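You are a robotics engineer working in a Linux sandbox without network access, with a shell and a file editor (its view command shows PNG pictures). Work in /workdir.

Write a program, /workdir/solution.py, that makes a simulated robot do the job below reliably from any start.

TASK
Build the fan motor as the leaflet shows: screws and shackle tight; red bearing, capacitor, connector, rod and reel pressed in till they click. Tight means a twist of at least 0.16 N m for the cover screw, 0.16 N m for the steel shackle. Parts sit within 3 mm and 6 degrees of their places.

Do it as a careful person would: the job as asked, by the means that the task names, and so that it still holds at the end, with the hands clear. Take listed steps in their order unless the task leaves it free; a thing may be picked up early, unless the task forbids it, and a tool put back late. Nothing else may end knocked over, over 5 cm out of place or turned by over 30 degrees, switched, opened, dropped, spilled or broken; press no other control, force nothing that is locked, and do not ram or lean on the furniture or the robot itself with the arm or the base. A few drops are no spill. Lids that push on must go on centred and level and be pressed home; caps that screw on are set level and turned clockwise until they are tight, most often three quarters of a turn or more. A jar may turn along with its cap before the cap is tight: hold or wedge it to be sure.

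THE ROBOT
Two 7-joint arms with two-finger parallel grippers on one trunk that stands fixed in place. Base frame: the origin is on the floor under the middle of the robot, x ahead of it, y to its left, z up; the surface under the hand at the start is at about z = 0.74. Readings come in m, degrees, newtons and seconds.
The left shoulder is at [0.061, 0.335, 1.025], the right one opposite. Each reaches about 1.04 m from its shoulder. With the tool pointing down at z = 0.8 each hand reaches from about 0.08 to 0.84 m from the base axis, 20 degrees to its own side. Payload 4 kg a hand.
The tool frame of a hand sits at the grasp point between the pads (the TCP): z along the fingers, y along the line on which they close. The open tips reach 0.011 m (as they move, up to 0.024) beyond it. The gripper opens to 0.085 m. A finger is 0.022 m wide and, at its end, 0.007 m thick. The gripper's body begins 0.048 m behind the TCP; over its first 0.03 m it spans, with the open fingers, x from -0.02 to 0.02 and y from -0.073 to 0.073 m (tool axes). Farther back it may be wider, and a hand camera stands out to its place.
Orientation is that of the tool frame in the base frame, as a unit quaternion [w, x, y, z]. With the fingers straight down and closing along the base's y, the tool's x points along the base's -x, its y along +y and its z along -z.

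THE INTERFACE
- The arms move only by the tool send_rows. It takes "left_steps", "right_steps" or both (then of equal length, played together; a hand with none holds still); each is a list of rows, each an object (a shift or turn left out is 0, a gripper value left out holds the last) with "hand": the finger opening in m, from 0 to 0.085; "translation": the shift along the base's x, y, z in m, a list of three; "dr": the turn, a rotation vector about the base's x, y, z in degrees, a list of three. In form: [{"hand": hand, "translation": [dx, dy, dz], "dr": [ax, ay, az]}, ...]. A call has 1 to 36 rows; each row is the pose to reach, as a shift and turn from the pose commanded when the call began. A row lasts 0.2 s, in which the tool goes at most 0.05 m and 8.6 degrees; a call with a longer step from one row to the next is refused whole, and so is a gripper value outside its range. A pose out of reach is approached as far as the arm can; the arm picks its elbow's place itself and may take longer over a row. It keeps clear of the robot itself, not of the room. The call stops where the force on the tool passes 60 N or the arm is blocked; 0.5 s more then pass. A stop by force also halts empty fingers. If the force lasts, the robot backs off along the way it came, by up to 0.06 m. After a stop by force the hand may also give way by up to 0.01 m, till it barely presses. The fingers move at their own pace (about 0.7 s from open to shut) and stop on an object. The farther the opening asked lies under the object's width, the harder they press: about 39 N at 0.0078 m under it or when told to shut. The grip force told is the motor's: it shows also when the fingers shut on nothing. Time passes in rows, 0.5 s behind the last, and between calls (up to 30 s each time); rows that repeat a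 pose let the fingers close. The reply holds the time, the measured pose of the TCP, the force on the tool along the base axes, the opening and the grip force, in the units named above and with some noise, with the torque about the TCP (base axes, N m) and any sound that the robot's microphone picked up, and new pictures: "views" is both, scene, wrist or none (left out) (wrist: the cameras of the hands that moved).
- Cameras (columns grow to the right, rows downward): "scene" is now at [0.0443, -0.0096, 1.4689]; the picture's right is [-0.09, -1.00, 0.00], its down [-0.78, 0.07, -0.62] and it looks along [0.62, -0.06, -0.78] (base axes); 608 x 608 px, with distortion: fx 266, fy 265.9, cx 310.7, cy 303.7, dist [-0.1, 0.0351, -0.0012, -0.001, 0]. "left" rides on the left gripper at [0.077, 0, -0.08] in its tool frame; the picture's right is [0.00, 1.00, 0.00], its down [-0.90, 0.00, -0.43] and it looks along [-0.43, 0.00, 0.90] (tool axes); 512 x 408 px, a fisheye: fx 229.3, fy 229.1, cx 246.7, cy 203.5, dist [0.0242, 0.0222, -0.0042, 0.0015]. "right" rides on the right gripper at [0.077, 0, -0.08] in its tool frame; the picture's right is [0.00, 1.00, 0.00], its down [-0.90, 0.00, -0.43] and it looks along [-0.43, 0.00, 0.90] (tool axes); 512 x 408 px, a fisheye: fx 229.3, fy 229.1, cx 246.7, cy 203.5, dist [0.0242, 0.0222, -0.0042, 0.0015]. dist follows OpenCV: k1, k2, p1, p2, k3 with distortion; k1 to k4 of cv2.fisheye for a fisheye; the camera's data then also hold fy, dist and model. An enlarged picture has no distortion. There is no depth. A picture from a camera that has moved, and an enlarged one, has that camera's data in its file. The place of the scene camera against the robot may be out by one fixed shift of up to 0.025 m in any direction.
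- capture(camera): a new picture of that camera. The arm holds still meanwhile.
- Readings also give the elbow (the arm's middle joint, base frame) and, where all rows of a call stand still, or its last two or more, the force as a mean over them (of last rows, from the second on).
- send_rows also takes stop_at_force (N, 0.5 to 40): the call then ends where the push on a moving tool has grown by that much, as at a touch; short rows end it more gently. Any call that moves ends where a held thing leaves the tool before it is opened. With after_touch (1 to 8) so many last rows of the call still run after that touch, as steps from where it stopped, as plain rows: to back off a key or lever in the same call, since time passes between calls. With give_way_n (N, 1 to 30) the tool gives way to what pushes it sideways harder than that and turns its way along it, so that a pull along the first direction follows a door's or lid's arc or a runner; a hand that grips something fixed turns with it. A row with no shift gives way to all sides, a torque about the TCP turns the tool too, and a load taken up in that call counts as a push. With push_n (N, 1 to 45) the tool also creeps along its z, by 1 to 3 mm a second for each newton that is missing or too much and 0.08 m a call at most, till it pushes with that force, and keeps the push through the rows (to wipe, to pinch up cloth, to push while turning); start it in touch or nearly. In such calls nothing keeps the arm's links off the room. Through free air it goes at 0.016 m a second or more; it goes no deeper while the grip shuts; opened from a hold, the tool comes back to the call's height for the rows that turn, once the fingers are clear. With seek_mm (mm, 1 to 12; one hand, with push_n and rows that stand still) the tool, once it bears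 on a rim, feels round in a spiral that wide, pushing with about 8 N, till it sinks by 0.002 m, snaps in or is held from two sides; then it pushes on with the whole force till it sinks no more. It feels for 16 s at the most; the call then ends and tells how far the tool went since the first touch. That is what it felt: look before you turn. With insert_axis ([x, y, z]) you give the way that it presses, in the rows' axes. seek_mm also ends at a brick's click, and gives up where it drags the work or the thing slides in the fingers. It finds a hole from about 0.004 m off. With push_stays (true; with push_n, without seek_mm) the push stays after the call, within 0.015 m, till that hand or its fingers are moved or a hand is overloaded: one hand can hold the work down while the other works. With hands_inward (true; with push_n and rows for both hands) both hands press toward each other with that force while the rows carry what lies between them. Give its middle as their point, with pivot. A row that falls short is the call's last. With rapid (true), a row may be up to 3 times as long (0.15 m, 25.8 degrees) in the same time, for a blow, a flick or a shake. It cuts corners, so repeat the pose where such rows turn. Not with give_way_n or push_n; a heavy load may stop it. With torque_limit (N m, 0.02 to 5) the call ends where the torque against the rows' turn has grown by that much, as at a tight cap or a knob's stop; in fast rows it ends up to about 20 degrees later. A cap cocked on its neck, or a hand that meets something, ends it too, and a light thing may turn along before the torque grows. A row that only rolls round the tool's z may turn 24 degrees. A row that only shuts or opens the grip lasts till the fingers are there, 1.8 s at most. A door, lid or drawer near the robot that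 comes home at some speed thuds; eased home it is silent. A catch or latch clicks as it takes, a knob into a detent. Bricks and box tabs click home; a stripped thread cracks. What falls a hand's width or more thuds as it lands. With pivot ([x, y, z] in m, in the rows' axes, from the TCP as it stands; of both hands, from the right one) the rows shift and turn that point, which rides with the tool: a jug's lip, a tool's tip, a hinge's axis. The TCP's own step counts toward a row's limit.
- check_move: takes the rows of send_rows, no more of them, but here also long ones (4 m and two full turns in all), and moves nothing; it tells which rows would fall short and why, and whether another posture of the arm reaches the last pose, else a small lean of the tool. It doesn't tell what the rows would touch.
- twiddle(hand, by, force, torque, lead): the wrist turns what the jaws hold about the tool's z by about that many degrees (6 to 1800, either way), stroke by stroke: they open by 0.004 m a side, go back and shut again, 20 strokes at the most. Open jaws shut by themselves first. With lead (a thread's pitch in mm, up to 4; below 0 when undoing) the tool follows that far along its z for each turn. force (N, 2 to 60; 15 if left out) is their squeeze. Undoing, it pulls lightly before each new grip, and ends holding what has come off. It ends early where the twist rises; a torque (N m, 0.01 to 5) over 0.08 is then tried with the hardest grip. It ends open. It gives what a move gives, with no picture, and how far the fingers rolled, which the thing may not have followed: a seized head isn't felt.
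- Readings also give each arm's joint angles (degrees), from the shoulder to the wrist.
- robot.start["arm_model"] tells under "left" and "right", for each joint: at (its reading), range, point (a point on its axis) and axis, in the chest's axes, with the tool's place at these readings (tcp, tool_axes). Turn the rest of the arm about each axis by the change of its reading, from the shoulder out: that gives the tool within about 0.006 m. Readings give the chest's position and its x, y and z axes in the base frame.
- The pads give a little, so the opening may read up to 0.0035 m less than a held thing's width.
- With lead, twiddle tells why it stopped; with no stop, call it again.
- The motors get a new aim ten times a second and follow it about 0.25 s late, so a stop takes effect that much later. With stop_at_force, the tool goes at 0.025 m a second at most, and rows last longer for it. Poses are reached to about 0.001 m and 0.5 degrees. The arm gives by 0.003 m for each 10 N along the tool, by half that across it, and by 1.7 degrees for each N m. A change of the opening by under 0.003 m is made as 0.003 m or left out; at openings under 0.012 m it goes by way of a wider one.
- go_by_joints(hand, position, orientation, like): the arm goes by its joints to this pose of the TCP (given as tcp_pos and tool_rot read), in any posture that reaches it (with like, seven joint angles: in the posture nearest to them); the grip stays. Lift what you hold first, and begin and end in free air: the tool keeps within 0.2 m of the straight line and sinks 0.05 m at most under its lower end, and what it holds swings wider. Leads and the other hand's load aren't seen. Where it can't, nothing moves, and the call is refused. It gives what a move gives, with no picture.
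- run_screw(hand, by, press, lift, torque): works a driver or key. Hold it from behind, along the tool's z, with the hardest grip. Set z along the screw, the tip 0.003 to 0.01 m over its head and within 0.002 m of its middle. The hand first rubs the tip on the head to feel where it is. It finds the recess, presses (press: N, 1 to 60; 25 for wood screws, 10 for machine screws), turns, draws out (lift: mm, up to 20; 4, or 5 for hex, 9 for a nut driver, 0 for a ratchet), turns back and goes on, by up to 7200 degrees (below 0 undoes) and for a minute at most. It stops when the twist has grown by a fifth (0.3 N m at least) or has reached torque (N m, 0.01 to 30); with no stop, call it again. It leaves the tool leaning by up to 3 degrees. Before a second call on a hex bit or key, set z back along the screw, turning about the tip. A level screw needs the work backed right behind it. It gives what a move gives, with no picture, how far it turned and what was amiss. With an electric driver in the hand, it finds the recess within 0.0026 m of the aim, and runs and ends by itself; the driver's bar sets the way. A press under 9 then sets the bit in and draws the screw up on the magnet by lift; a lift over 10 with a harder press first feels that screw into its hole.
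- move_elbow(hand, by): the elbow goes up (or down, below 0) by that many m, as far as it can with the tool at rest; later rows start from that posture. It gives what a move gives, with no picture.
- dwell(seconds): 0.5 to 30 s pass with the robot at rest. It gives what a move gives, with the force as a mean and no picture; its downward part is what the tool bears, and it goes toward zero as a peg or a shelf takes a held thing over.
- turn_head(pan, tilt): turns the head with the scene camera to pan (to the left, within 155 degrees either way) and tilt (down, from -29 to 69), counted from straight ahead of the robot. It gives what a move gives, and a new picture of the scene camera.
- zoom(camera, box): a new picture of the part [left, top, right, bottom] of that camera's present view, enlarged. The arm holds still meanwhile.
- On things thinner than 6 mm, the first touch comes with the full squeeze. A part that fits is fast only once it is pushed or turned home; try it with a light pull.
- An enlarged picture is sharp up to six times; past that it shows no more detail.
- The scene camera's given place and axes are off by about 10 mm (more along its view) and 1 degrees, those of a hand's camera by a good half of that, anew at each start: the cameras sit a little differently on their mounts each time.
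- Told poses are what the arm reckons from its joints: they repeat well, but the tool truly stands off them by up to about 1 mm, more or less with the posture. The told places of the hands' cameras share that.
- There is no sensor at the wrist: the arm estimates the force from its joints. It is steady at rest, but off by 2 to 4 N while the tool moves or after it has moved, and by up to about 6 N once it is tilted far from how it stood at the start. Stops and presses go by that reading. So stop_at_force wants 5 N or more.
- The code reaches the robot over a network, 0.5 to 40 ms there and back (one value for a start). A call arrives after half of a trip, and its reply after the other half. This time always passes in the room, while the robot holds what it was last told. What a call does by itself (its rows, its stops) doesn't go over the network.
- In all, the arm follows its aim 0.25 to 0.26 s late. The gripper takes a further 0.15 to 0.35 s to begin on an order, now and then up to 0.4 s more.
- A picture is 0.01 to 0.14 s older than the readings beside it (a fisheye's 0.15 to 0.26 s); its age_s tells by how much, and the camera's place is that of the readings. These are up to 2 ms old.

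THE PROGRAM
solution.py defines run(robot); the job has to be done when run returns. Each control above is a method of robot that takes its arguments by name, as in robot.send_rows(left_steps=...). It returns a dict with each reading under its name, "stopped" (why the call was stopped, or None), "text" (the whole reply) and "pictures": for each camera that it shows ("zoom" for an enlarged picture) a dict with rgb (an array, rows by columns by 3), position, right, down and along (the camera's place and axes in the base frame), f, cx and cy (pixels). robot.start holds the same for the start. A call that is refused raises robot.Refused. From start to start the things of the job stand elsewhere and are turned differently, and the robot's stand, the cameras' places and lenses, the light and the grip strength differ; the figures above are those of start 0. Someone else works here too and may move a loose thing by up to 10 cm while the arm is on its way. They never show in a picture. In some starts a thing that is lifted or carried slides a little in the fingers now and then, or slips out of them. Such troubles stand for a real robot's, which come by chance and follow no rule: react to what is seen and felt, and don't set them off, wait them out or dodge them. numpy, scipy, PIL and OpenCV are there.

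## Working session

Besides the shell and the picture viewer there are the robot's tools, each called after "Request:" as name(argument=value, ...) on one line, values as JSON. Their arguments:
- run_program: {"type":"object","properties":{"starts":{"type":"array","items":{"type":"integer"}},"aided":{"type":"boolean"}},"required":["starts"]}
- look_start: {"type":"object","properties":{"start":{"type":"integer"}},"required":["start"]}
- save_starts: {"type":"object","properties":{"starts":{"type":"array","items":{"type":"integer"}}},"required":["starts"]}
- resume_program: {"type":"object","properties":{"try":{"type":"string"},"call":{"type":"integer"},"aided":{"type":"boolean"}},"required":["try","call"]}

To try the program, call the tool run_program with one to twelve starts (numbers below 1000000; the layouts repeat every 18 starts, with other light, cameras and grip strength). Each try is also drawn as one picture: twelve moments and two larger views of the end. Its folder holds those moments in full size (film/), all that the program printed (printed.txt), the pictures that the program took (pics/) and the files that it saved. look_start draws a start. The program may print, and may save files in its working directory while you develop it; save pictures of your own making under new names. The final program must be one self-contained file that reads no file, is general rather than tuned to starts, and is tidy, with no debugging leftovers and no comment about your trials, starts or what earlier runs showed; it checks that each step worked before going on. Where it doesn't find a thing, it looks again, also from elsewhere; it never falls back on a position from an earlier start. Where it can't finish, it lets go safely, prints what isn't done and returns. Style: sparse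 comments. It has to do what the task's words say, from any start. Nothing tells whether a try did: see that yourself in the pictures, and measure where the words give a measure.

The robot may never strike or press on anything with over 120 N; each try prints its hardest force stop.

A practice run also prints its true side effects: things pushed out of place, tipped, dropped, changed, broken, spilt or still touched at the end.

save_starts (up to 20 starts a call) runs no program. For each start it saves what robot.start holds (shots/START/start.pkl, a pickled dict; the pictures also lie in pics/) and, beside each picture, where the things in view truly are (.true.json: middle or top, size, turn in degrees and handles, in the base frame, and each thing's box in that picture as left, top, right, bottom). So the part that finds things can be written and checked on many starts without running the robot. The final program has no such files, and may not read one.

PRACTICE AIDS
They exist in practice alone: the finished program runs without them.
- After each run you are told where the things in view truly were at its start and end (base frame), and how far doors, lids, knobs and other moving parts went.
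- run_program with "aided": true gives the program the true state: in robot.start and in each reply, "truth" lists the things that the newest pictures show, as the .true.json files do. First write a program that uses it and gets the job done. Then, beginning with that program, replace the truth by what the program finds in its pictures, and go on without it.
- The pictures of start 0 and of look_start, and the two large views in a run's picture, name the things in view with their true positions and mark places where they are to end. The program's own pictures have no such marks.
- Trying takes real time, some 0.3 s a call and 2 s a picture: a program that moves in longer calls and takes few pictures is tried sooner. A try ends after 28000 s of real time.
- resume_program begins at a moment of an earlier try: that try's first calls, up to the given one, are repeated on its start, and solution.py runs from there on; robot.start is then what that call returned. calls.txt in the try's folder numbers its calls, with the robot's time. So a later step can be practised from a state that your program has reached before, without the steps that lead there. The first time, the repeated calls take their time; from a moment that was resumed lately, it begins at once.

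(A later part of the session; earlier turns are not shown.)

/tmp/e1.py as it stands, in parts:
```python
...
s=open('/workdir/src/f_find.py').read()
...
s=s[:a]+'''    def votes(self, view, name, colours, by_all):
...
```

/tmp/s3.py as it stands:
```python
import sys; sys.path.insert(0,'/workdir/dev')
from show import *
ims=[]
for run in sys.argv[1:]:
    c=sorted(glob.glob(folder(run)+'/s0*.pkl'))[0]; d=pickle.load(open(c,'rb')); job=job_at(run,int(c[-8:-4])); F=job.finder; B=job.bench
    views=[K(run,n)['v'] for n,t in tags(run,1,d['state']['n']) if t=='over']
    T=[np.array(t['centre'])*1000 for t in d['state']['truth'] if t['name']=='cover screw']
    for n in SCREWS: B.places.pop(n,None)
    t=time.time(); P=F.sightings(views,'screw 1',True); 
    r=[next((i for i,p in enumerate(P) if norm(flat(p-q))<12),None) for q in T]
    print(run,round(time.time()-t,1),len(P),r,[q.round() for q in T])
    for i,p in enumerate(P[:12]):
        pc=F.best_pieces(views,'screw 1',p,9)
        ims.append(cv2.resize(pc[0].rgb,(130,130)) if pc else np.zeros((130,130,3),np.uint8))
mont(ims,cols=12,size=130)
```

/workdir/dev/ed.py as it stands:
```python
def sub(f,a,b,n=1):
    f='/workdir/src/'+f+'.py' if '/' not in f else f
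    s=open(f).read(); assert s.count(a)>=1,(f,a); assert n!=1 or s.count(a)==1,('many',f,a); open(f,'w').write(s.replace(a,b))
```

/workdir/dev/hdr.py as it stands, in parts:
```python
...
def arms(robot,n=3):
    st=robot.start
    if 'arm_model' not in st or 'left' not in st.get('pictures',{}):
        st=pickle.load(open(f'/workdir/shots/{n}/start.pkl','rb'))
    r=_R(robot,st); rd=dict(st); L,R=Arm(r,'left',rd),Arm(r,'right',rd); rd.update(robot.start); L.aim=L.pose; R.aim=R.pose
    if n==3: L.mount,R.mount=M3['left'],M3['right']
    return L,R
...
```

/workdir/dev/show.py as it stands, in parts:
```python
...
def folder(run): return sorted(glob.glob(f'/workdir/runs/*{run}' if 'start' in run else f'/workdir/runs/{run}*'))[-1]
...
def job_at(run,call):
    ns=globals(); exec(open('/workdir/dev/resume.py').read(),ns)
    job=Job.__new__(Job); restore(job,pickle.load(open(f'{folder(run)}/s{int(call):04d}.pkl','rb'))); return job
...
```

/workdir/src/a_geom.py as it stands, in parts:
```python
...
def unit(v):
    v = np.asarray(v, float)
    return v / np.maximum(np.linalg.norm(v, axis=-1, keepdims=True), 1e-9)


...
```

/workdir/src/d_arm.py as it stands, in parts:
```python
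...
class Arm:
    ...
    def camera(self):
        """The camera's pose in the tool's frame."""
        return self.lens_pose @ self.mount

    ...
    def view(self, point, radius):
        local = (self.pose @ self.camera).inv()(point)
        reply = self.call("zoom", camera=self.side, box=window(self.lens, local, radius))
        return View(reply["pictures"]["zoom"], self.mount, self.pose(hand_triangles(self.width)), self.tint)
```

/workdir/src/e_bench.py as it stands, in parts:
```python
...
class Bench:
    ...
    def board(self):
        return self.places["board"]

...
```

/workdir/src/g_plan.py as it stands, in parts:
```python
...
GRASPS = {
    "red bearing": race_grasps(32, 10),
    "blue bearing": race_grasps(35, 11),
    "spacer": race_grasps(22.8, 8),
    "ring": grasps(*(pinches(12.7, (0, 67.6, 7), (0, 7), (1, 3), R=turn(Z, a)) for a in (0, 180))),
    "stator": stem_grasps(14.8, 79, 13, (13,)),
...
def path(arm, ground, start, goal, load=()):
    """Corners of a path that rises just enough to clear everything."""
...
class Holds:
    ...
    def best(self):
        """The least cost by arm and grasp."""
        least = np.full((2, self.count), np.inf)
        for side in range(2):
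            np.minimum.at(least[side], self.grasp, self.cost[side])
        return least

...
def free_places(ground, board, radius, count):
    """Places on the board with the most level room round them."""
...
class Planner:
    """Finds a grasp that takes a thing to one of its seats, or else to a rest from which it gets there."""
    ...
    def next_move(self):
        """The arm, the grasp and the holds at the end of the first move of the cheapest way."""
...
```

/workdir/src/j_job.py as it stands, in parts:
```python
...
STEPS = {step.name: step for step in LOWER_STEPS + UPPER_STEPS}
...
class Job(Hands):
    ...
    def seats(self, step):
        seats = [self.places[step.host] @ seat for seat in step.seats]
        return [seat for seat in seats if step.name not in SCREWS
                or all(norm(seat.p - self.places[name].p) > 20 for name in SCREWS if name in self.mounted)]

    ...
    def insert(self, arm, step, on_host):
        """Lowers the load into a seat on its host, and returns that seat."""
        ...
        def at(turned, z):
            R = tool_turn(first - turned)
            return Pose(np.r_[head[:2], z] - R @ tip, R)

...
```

View /tmp/m.png

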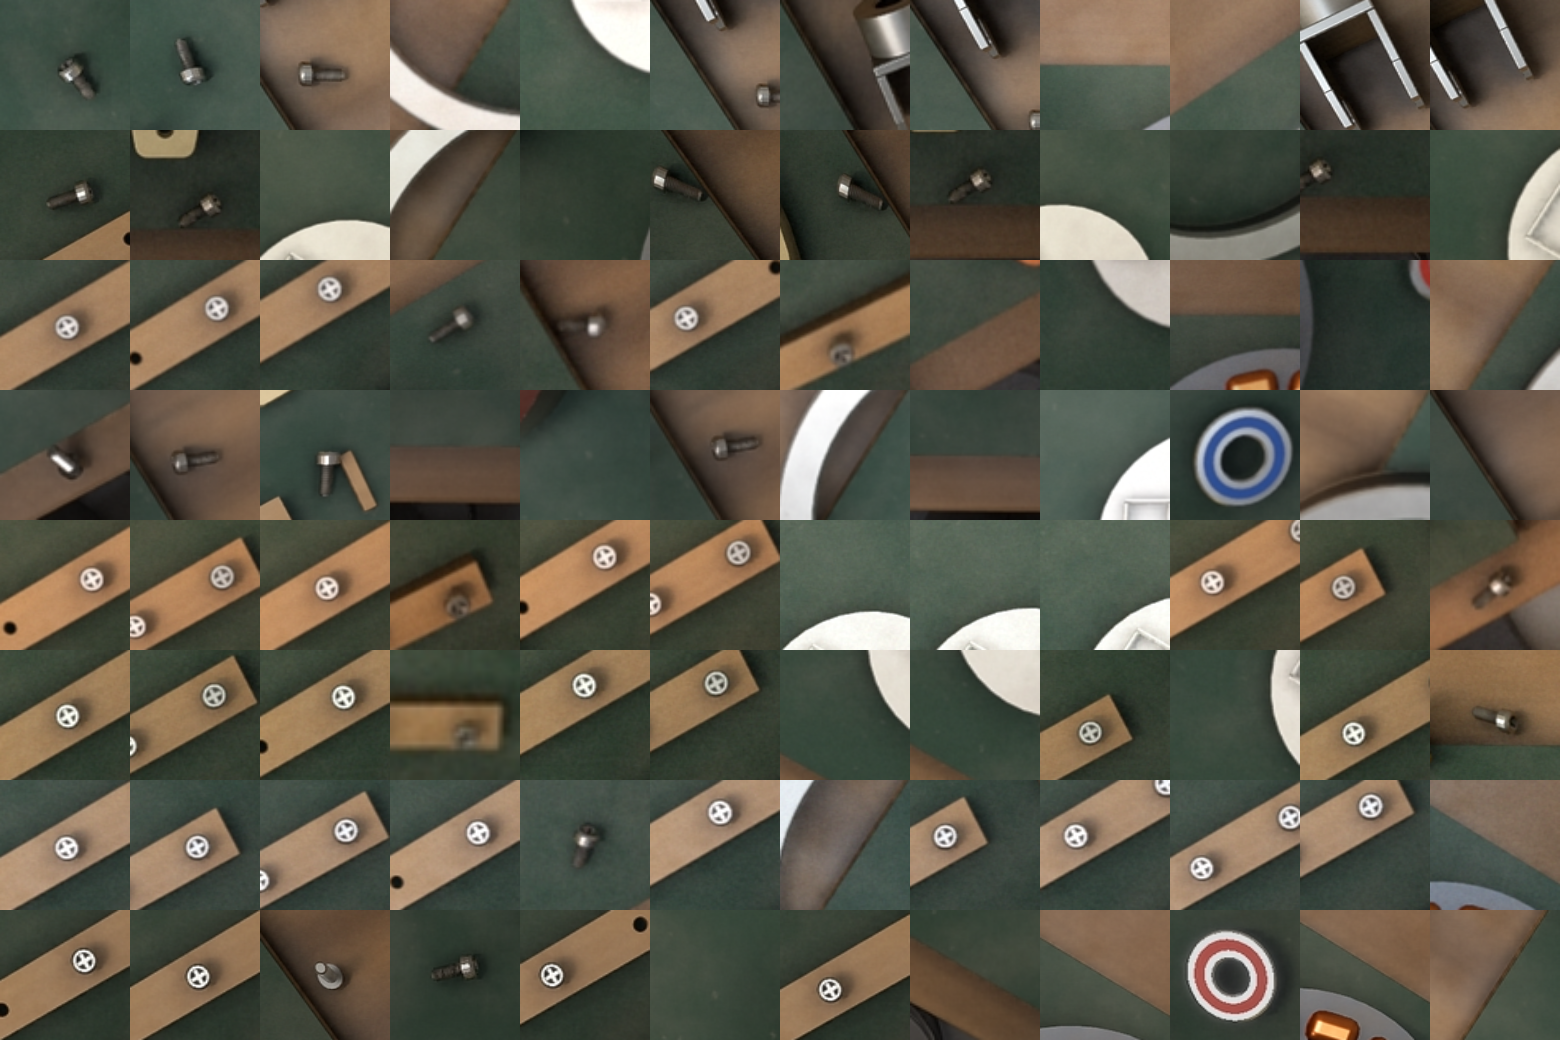

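```bash
cd /workdir && cat > /tmp/e2.py <<'E'
import sys; sys.path.insert(0,'/workdir/dev')
from ed import sub
sub('f_find','''                found.append((strength, lower if ground.at(lower) < middle[2] - 6 else place))''','''                steep = unit(view.camera.p - place)[2]
                found.append((strength * steep ** 2, lower if ground.at(lower) < middle[2] - 6 else place))''')
E
python3 /tmp/e2.py; OMP_NUM_THREADS=1 python3 /tmp/s3.py 032_start{0,2,3,4,7,8,10,14} | cut -c1-40; cat > /tmp/p3.py <<'E'
import sys; sys.path.insert(0,'/workdir/dev')
from show import *
for run,c,name in [('032_start3',947,'screw 2'),('032_start4',576,'screw 2'),('032_start14',409,'screw 2')]+[eval(a) for a in sys.argv[1:]]:
    c=min(int(f[-8:-4]) for f in glob.glob(folder(run)+'/s[0-9]*.pkl') if int(f[-8:-4])>=c)
    job=job_at(run,c); st=STEPS[name]; q=job.places[name]
    print(run,c,q.p-job.bench.board.p,q.R[:,2],'board',job.bench.board.p)
    P=Planner(job.arms,job.bench,name,job.seats(st),st.drop,job.arms[1])
    f=P.start.best(); l=P.seats.best(); W=GRASPS[name].width
    print(' start',[(w,np.isfinite(f[:,W==w]).sum(1)) for w in np.unique(W)],'seat',np.isfinite(l).sum(1))
    try: print(P.next_move()[:2])
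    except Trouble as t: print(t)
    print(' rests',len(P.rests or []), 'free',[(p-job.bench.board.p).round() for p in free_places(P.ground,P.board,9,4)])
E
OMP_NUM_THREADS=1 python3 /tmp/p3.py; grep "TROUBLE" runs/032_start8/log.txt | cut -c1-150 | head -20
```

```text
032_start0 1.0 48 [1, 0, 9] [array([ 525
032_start2 1.0 73 [2, 1, 3] [array([316.
032_start3 1.0 60 [0, 3, 2] [array([ 394
032_start4 0.9 50 [0, 1, 2] [array([ 252
032_start7 1.0 76 [6, 0, 1] [array([ 296
032_start8 0.8 55 [0, 1, 6] [array([ 544
032_start10 1.0 40 [4, 0, 1] [array([388
032_start14 1.0 35 [0, 3, 1] [array([ 44
032_start3 948 [-118.52   -4.82   26.53] [-0.05  0.23  0.97] board [468.24 -90.23 752.37]
 start [(np.float64(4.8), array([0, 0])), (np.float64(9.0), array([0, 0])), (np.float64(16.3), array([0, 0]))] seat [428 380]
no grasp takes the screw 2 to its place
 rests 48 free [array([84., 68.,  0.]), array([ 85., -61.,   0.]), array([  -4., -219.,    0.]), array([-12., 225.,   0.])]
032_start4 577 [-161.76 -157.63   -3.57] [-0.73  0.64 -0.25] board [419.64 -89.39 752.66]
 start [(np.float64(4.8), array([0, 0])), (np.float64(9.0), array([0, 0])), (np.float64(16.3), array([0, 0]))] seat [415 408]
no grasp takes the screw 2 to its place
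 rests 48 free [array([ -12., -147.,    0.]), array([-14., 225.,   0.]), array([87., 67.,  0.]), array([  -5., -257.,    0.])]
032_start14 410 [  22.64 -403.14    4.1 ] [-0.  0. -1.] board [519.67   9.28 752.87]
 start [(np.float64(4.8), array([0, 0])), (np.float64(9.0), array([ 0, 19])), (np.float64(16.3), array([0, 0]))] seat [473 370]
no grasp takes the screw 2 to its place
 rests 48 free [array([ -14., -137.,    0.]), array([  -4., -247.,    0.]), array([  4., 259.,   0.]), array([  87., -184.,    0.])]
364s c234 k48 TROUBLE fitting the spacer no grasp takes the spacer to its place
797s c556 k133 TROUBLE fitting the screw 1 the right arm stopped: stopped in row 8 (right hand): the held thing left the tool; the commanded pose is n
959s c677 k159 TROUBLE fitting the screw 1 the fingers are in the way of the screw 1
1176s c829 k191 TROUBLE fitting the screw 2 the fingers are in the way of the screw 2
1317s c933 k223 TROUBLE fitting the screw 3 no grasp takes the screw 3 to its place
1325s c939 k225 TROUBLE fitting the screw 3 no grasp takes the screw 3 to its place
1332s c945 k227 TROUBLE fitting the screw 3 no grasp takes the screw 3 to its place
1339s c951 k229 TROUBLE fitting the screw 3 no grasp takes the screw 3 to its place
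1346s c957 k231 TROUBLE fitting the screw 3 no grasp takes the screw 3 to its place
1691s c1199 k333 TROUBLE fitting the screw 3 the screw 3 is nowhere to be seen
1968s c1395 k421 TROUBLE fitting the screw 3 the screw 3 is nowhere to be seen
2243s c1583 k501 TROUBLE fitting the screw 3 the screw 3 is nowhere to be seen
2548s c1780 k585 TROUBLE fitting the screw 3 the screw 3 is nowhere to be seen
2809s c1970 k669 TROUBLE fitting the screw 3 the screw 3 is nowhere to be seen
3112s c2174 k757 TROUBLE fitting the screw 3 the screw 3 is nowhere to be seen
3392s c2371 k843 TROUBLE fitting the screw 3 the screw 3 is nowhere to be seen
3644s c2561 k929 TROUBLE fitting the screw 3 the screw 3 is nowhere to be seen
3898s c2748 k1009 TROUBLE fitting the screw 3 the screw 3 is nowhere to be seen
```

```bash
cd /workdir && awk '/== fitting the screw 1/{f=1} f' runs/032_start3/log.txt | grep -v "likeness\|motor \|found [^s]\|found s[^c]" | cut -c1-185 | head -150
```

```text
608s c438 k98 == fitting the screw 1
617s c443 k98 study screw 1 True [ 393.4 -299.5  760.4] t0 err [-0.6  0.5  0.4] T t0 y-90.0 z752
617s c443 k100 misfit screw 1 73.35 [ -83.  -135.8  -26.5] 0.00 -2.41 True
617s c445 k100 plan screw 1 right True 9.00 [-7.   0.  33.5] [-0. -0. -1.] [ 0.  0. -1.] [475.  -16.5 778.9]
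623s c448 k100   recheck screw 1 0.59 [-0.4 -0.6  0. ]
635s c455 k101   grip screw 1 8.80 9.00 [ 399.8 -298.4  786.1] [ 0. -0. -1.] [ 393.  -300.2  760.4] t0 err [-1.  -0.2  0.4] T t1 y-90.0 z752
635s c456 k101   held [-7.   0.5 23.8] [-7.   0.5 23.8] 0.95 0.37
641s c461 k103   host cover [1.  0.1 0. ] 1.14 0.11
641s c462 k104   gauge 0.71 [-0.1 -0.6  0.3] [0.2 0.  3. ] 0.38 8.80
641s c462 k105   in hand [474.2 -16.4 818.6] t0 err [-0.8 -0.4 -0.4] T t1 y-41.0 z810
647s c465 k105   settled [-0.2  0.2 10.1] [0.  0.1 0.2] [476.4 -14.9 797. ] t0 err [-0.6 -0.9  0. ] T t1 y-38.0 z789
648s c466 k105   lowered 7 [-0.2  0.2  2. ] -3 1.80 [1.1 0.  2.3]
649s c467 k105   lowered 11 [-0.   0.4  1.8] -3 1.80 [-0.5 -1.4 10. ]
652s c469 k105 == fitting the screw 1
658s c475 k105 study screw 1 True [475.4 -18.4 786.9] t0 err [-1.6 -1.4 -1.1] T t21 y-38.0 z779
658s c475 k107 misfit screw 1 1.59 [-1.2 -3.3 -0. ] 0.00 1.88 True
665s c479 k107 plan screw 1 left True 9.00 [ 7.9  0.  35.4] [-0.3 -0.6 -0.8] [-0.3 -0.6 -0.8] [476.6 -15.1 778.9]
674s c484 k107   recheck screw 1 0.55 [0.3 0.7 0. ]
683s c489 k108   touch -1.47 0.17 [2.1 1.4 4.8]
684s c491 k108   recheck screw 1 0.39 [ 0.7 -1.2  0. ]
692s c495 k109   grip screw 1 9.20 9.00 [479.4 -11.5 812.6] [-0.3 -0.6 -0.8] [476.4 -18.8 786.9] t0 err [ 0.4 -0.8  0.9] T t18 y-39.0 z777
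692s c496 k109   held [-9.2  0.  23.3] [-9.2 -0.  23.3] 0.07 0.27
694s c500 k111   host cover [-0.  0.  0.] 0.58 0.04
694s c501 k112   gauge 0.71 [-0.1  0.6 -0.2] [ 0.  -0.3 -2.4] 0.38 9.20
694s c501 k113   in hand [476.5 -15.5 819. ] t1 err [-0.5 -0.5  1. ] T t18 y-43.0 z808
700s c504 k113   settled [-0.1  0.   9.9] [ 0.1 -0.  -0.3] [475.  -15.3 796.2] t0 err [-1.  -0.3  1.2] T t18 y-46.0 z786
702s c505 k113   lowered 7 [ 0.2 -0.3  7.4] -0.59 1.80 [0.9 0.1 0.8]
703s c506 k113   lowered 11 [ 0.2 -0.6  7.2] -0.59 1.80 [0.3 0.4 1.6]
713s c507 k113   seek t: 713.4 stopped in row 4 (left hand): it sank and bears again, or is held from two sides; the commanded pose is now the measured one
713s c507 k113   lowered 0 [ 2.1 -1.2 -0.1] -0.59 1.80 [ 0.6 -0.4  1. ]
716s c509 k113 == fitting the screw 1
725s c518 k113 study screw 1 True [477.2 -16.5 786.3] t0 err [-0.8  0.5  0.3] T t0 y-49.0 z778
725s c518 k115 misfit screw 1 1.09 [ 2.1 -1.1 -0. ] 0.00 57.14 True
725s c520 k115 plan screw 1 left True 9.00 [ 4.6  0.  33.4] [ 0.1  0.1 -1. ] [ 0.1  0.2 -1. ] [475.1 -15.4 778.2]
730s c522 k115   recheck screw 1 0.61 [-0.  -0.2 -0. ]
741s c528 k116   touch -2.76 1.00 [ 0.1 -0.9  0.4]
742s c530 k116   recheck screw 1 0.52 [-0.1  0.1  0. ]
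750s c534 k117   grip screw 1 21.60 9.00 [479.5 -12.2 808.6] [ 0.1  0.2 -1. ] [477.1 -16.7 786.3] t0 err [-0.9  0.3  0.3] T t0 y-49.0 z778
750s c534 k117 TROUBLE fitting the screw 1 the fingers did not close on the screw 1
752s c536 k117 == fitting the screw 1
758s c542 k117 study screw 1 True [477.4 -16.7 786.3] t0 err [0.4 0.3 0.3] T t0 y-49.0 z778
758s c542 k119 misfit screw 1 1.17 [ 2.2 -1.3 -0. ] 0.00 6.06 True
766s c546 k119 plan screw 1 right True 9.00 [-1.1  0.  33.9] [ 0.2  0.3 -0.9] [ 0.2  0.3 -0.9] [475.1 -15.4 778.2]
772s c549 k119   recheck screw 1 0.61 [-0.8 -1.6  0. ]
783s c555 k120   touch -3.63 0.72 [0.2 0.4 0.7]
784s c557 k120   recheck screw 1 0.67 [-0.1  0.9  0. ]
792s c561 k121   grip screw 1 21.60 9.00 [477.5 -16.6 809.6] [ 0.2  0.3 -0.9] [476.5 -17.4 786.3] t0 err [-0.5 -0.4  0.3] T t0 y-49.0 z778
792s c561 k121 TROUBLE fitting the screw 1 the fingers did not close on the screw 1
794s c563 k121 == fitting the screw 1
800s c570 k121 study screw 1 True [476.3 -17.3 786.3] t0 err [-0.7 -0.3  0.3] T t0 y-49.0 z778
800s c570 k123 misfit screw 1 1.02 [ 1.2 -1.9 -0. ] 0.00 -128.55 True
800s c572 k123 plan screw 1 right True 9.00 [-6.3  0.  33. ] [ 0.   0.1 -1. ] [ 0.   0.1 -1. ] [475.1 -15.4 778.2]
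806s c575 k123   recheck screw 1 0.54 [0.8 0.3 0. ]
817s c581 k124   touch -0.68 0.60 [ 0.  -0.9  1.6]
818s c583 k124   recheck screw 1 0.43 [-0.7 -0.6  0. ]
826s c587 k125   grip screw 1 8.80 9.00 [479.7 -12.  810. ] [ 0.   0.1 -1. ] [476.4 -17.6 786.3] t0 err [-1.6 -0.6  0.3] T t0 y-49.0 z778
826s c588 k125   held [-8.2 -0.6 21.2] [-8.2 -0.6 21.1] 0.80 0.36
829s c592 k127   host cover [ 0.1 -0.3 -0. ] -2.06 0.04
829s c593 k128   gauge 0.09 [-0.  -0.1 -0. ] [-0.1  0.   0.4] 0.28 8.80
829s c593 k129   in hand [474.7 -15.3 817.7] t0 err [-1.3 -0.3  0.7] T t2 y-50.0 z809
835s c596 k129   settled [-0.  -0.   9.8] [ 0.1 -0.2 -0.1] [475.5 -16.6 796. ] t0 err [-1.5 -0.6  0. ] T t3 y-53.0 z787
836s c597 k129   lowered 7 [-0.  -0.1  6.7] -0.42 1.80 [ 0.9 -0.5  1.4]
838s c598 k129   lowered 11 [0.3 0.1 6.6] -0.42 1.80 [ 0.3 -0.2  1.8]
846s c599 k129   seek t: 845.9 stopped in row 4 (right hand): it sank and bears again, or is held from two sides; the commanded pose is now the measured one
846s c599 k129   lowered 0 [ 0.5 -1.9  0.1] -0.42 1.80 [ 0.4 -0.4  2.3]
848s c601 k129 == fitting the screw 1
854s c607 k129 study screw 1 True [476.4 -17.7 786.3] t0 err [-1.6  0.3  0.3] T t0 y-51.0 z778
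854s c607 k131 misfit screw 1 0.67 [ 0.9 -1.2  0. ] 0.00 -123.22 True
854s c607 k131 == fitting the screw 2
860s c613 k131 study screw 2 True [ 613.4 -129.7  756.1] t80 err [-0.6  0.3  1.1] T t78 y41.0 z748
860s c613 k133 misfit screw 2 68.31 [143.   42.  -23.6] 79.71 -97.01 True
860s c615 k133 plan screw 2 right False 16.30 [-19.8   5.4  11.7] [-0. -0. -1.] [-0. -0. -1.] [449.9 145.3 754.6]
868s c618 k133   recheck screw 2 0.55 [ 0.1 -0.1 -0. ]
879s c624 k134   touch -1.07 0.60 [-1.3 -0.4  5.8]
880s c626 k134   recheck screw 2 0.60 [-0.3 -0.3 -0. ]
888s c630 k135   grip screw 2 16.50 16.30 [ 613.4 -129.4  776.5] [-0. -0. -1.] [ 613.1 -130.1  756.1] t80 err [-0.9 -1.1  0.1] T t82 y32.0 z749
888s c631 k135   held [-0.8  2.1 20.1] [-0.7  2.1 20. ] 80.04 0.46
893s c634 k136   gauge 0.11 [-0.  -0.1  0.2] [-0. -0. -0.] 0.39 16.50
893s c634 k137   in hand [453.5 138.8 781. ] t80 err [-1.5 -1.2 -0. ] T t81 y61.0 z774
897s c637 k137   put [-0.3  0.3 -0. ]
900s c639 k137 == fitting the screw 2
912s c646 k137 study screw 2 True [455.8 141.1 756.1] t80 err [0.8 1.1 1.1] T t78 y69.0 z748
912s c646 k139 misfit screw 2 115.01 [106.6 233.6 -23.6] 79.78 -48.41 True
916s c649 k139 plan screw 2 right True 9.00 [-15.6   0.   30.3] [-0.4  0.7 -0.6] [-0.2  0.4 -0.9] [ 470.1 -163.7  778.2]
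926s c655 k139   recheck screw 2 0.57 [-1.8 -0.6 -0. ]
938s c661 k140   touch -0.19 0.25 [ 3.1 -1.8  0. ]
939s c663 k140   recheck screw 2 0.50 [-0.1 -0.5 -0. ]
947s c667 k141   grip screw 2 8.80 9.00 [464.1 123.5 775. ] [-0.4  0.7 -0.6] [454.1 140.1 756.1] t80 err [0.1 0.1 0.1] T t77 y68.0 z748
947s c668 k141   held [-5.  -0.3 25.1] [-5.  -0.3 25.1] 79.22 0.34
958s c676 k143   host cover [ 0.1  0.2 -0. ] 0.65 0.21
958s c677 k144   gauge 0.88 [-0.1  0.3 -1.2] [-0.2  0.1 -1.3] 0.33 8.80
958s c677 k145   in hand [ 470.  -163.8  818.7] t0 err [-0.  -0.8  0.7] T t2 y-79.0 z809
962s c679 k145   settled [ 0.2 -0.2 10. ] [ 0.1 -0.2 -0. ] [ 475.  -164.2  796.6] t0 err [ 0.  -1.2  1.6] T t2 y-78.0 z787
964s c680 k145   lowered 7 [ 0.6 -0.2  7.8] 1.46 1.80 [ 1.3 -1.8  0.6]
965s c681 k145   lowered 11 [ 0.9 -0.3  7.7] 1.46 1.80 [ 1.2 -1.2  0.6]
982s c682 k145   seek t: 981.9 None
982s c682 k145   lowered 0 [-1.  -0.6  6.1] 1.46 1.80 [ 0.  -2.1  7.2]
983s c683 k145   lowered 11 [-0.4  0.1  6. ] 1.46 1.80 [ 0.3 -2.7 12.2]
1000s c684 k145   seek t: 999.6 None
1000s c684 k145   lowered 0 [ 0.1 -2.9  1.9] 1.46 1.80 [ 0.4 -1.  10.5]
1001s c685 k145   lowered 11 [-0.1 -2.9  2.2] 1.46 1.80 [ 1.6 -1.5  4.7]
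1003s c689 k146   host cover [-0.3  0.1  0. ] -0.91 0.20
1003s c690 k147   gauge 0.43 [-0.1 -0.  -0.6] [-0.  -1.   0.2] 0.28 8.80
1003s c690 k148   in hand [ 474.6 -163.8  817.1] t0 err [ 1.6 -2.8  0.1] T t27 y-91.0 z807
1012s c694 k148   settled [ 1.3 -0.9 11.6] [-0.2 -0.2  0.2] [ 473.  -162.9  798.2] t0 err [ 2.  -2.9  0.2] T t27 y-91.0 z788
1013s c695 k148   lowered 7 [ 1.2 -1.3 11.4] 1.16 1.80 [ 2.2 -1.4  0.9]
1014s c696 k148   lowered 11 [ 1.7 -1.9  5.9] 1.16 1.80 [ 1.9 -1.5  1.6]
1031s c697 k148   seek t: 1031.2 None
1031s c697 k148   lowered 0 [ 3.8 -6.2 -0.6] 1.16 1.80 [ 5.6 -6.1  7.6]
1034s c699 k148     off [-3.5  3.3 -1.9]
1035s c700 k148 == fitting the screw 2
1043s c707 k148 study screw 2 True [ 474.4 -167.4  786.9] t7 err [-0.6 -2.4  0.9] T t20 y-93.0 z776
1043s c707 k150 misfit screw 2 2.81 [ 1.9 -5.4  0.3] 6.53 -32.10 True
1043s c709 k150 plan screw 2 right True 9.00 [ 7.   0.  32.9] [-0.1 -0.  -1. ] [ 0. -0. -1.] [ 471.7 -162.   778.6]
1053s c714 k150   recheck screw 2 0.55 [-0.1  0.5 -0. ]
1065s c721 k151   grip screw 2 8.80 9.00 [ 479.3 -173.4  811.6] [-0.1 -0.  -1. ] [ 474.4 -166.8  786.9] t7 err [ 0.4 -1.8  0.9] T t19 y-94.0 z777
1065s c722 k151   held [ 7.3  0.1 23.2] [ 7.3  0.1 23.1] 6.94 0.32
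1068s c726 k153   host cover [0.4 0.2 0. ] -0.49 0.17
1068s c727 k154   gauge 0.17 [-0.  -0.2  0. ] [ 0.1  0.1 -0.8] 0.32 8.80
1068s c727 k155   in hand [ 471.5 -162.5  817.9] t0 err [ 0.5 -1.5  0.9] T t17 y-80.0 z808
1074s c730 k155   settled [ 0.   0.1 10.3] [-0.2  0.1  0. ] [ 473.4 -163.8  797.3] t0 err [ 0.4 -0.8  0.3] T t17 y-79.0 z787
1075s c731 k155   lowered 7 [0.9 0.3 6.3] -2.71 1.80 [0.  1.7 0.3]
1077s c732 k155   lowered 11 [0.8 0.3 6.1] -2.71 1.80 [-0.5  1.3  1.5]
1085s c733 k155   seek t: 1085.0 stopped in row 4 (right hand): it sank and bears again, or is held from two sides; the commanded pose is now the measured one
1085s c733 k155   lowered 0 [ 1.9 -5.4 -1.9] -2.71 1.80 [ 0.  -0.2  2. ]
1088s c735 k155 == fitting the screw 2
1094s c741 k155 study screw 2 True [ 472.5 -166.2  793.6] t124 err [-1.5 -0.2  5.6] T t54 y-90.0 z779
1094s c741 k157 misfit screw 2 12.37 [-3.9  3.6 19.1] 123.72 -86.90 True
1094s c743 k157 plan screw 2 right False 9.00 [22.1  0.  13.8] [-0.1  0.3 -0.9] [ 0.2  0.4 -0.9] [548.4 -32.6 754.6]
1105s c748 k157   recheck screw 2 0.34 [ 0.2  1.3 -0. ]
1112s c752 k158   touch -2.88 1.11 [ 0.9 -0.6  0.9]
1113s c754 k158   recheck screw 2 0.16 [-1.6  0.3  0. ]
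1113s c754 k159 TROUBLE fitting the screw 2 the screw 2 is no longer where it was
1114s c755 k159 == fitting the screw 2
1121s c762 k159 study screw 2 True [ 473.4 -165.8  793.6] t124 err [-0.6  0.2  5.6] T t54 y-90.0 z779
1121s c762 k161 misfit screw 2 12.37 [-3.   4.  19.1] 123.72 116.42 True
1121s c764 k161 plan screw 2 right False 9.00 [22.1  0.  13.8] [-0.1  0.3 -0.9] [ 0.2  0.4 -0.9] [548.4 -32.6 754.6]
1127s c767 k161   recheck screw 2 0.35 [-1.   0.5  0. ]
1136s c772 k162   touch -3.38 1.12 [ 1.  -1.3  0. ]
1137s c774 k162   recheck screw 2 0.15 [-1.3  1.2  0. ]
1137s c774 k163 TROUBLE fitting the screw 2 the screw 2 is no longer where it was
1138s c775 k163 == fitting the screw 2
1146s c782 k163 study screw 2 True [ 473.5 -166.2  793.9] t138 err [-0.5 -0.2  5.9] T t54 y-90.0 z779
1146s c782 k165 misfit screw 2 13.78 [-2.3  2.4 20.9] 137.78 117.29 True
1146s c784 k165 plan screw 2 right False 9.00 [-22.9   0.    9.5] [-0.1  0.3 -1. ] [-0.6  0.3 -0.8] [463.6 132.4 754.6]
1159s c790 k165   recheck screw 2 0.45 [-0.8 -0.9 -0. ]
1170s c796 k166   touch -3.74 0.39 [ 1.  -0.2  1. ]
1171s c798 k166   recheck screw 2 0.41 [-0.7 -0.1 -0. ]
1179s c802 k167   grip screw 2 9.20 9.00 [ 482.9 -181.3  806.4] [-0.2  0.3 -1. ] [ 472.8 -166.8  793.9] t138 err [-1.2  0.2  6.9] T t90 y-150.0 z780
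1179s c803 k167   held [11.1 -0.5 18.1] [11.1 -0.5 18.1] 136.41 0.19
```

```bash
cd /workdir && python3 dev/show.py 5 320 032_start3 103-107 110-113 115 144-145 147-150 154-157
```

```text
(no output)
```

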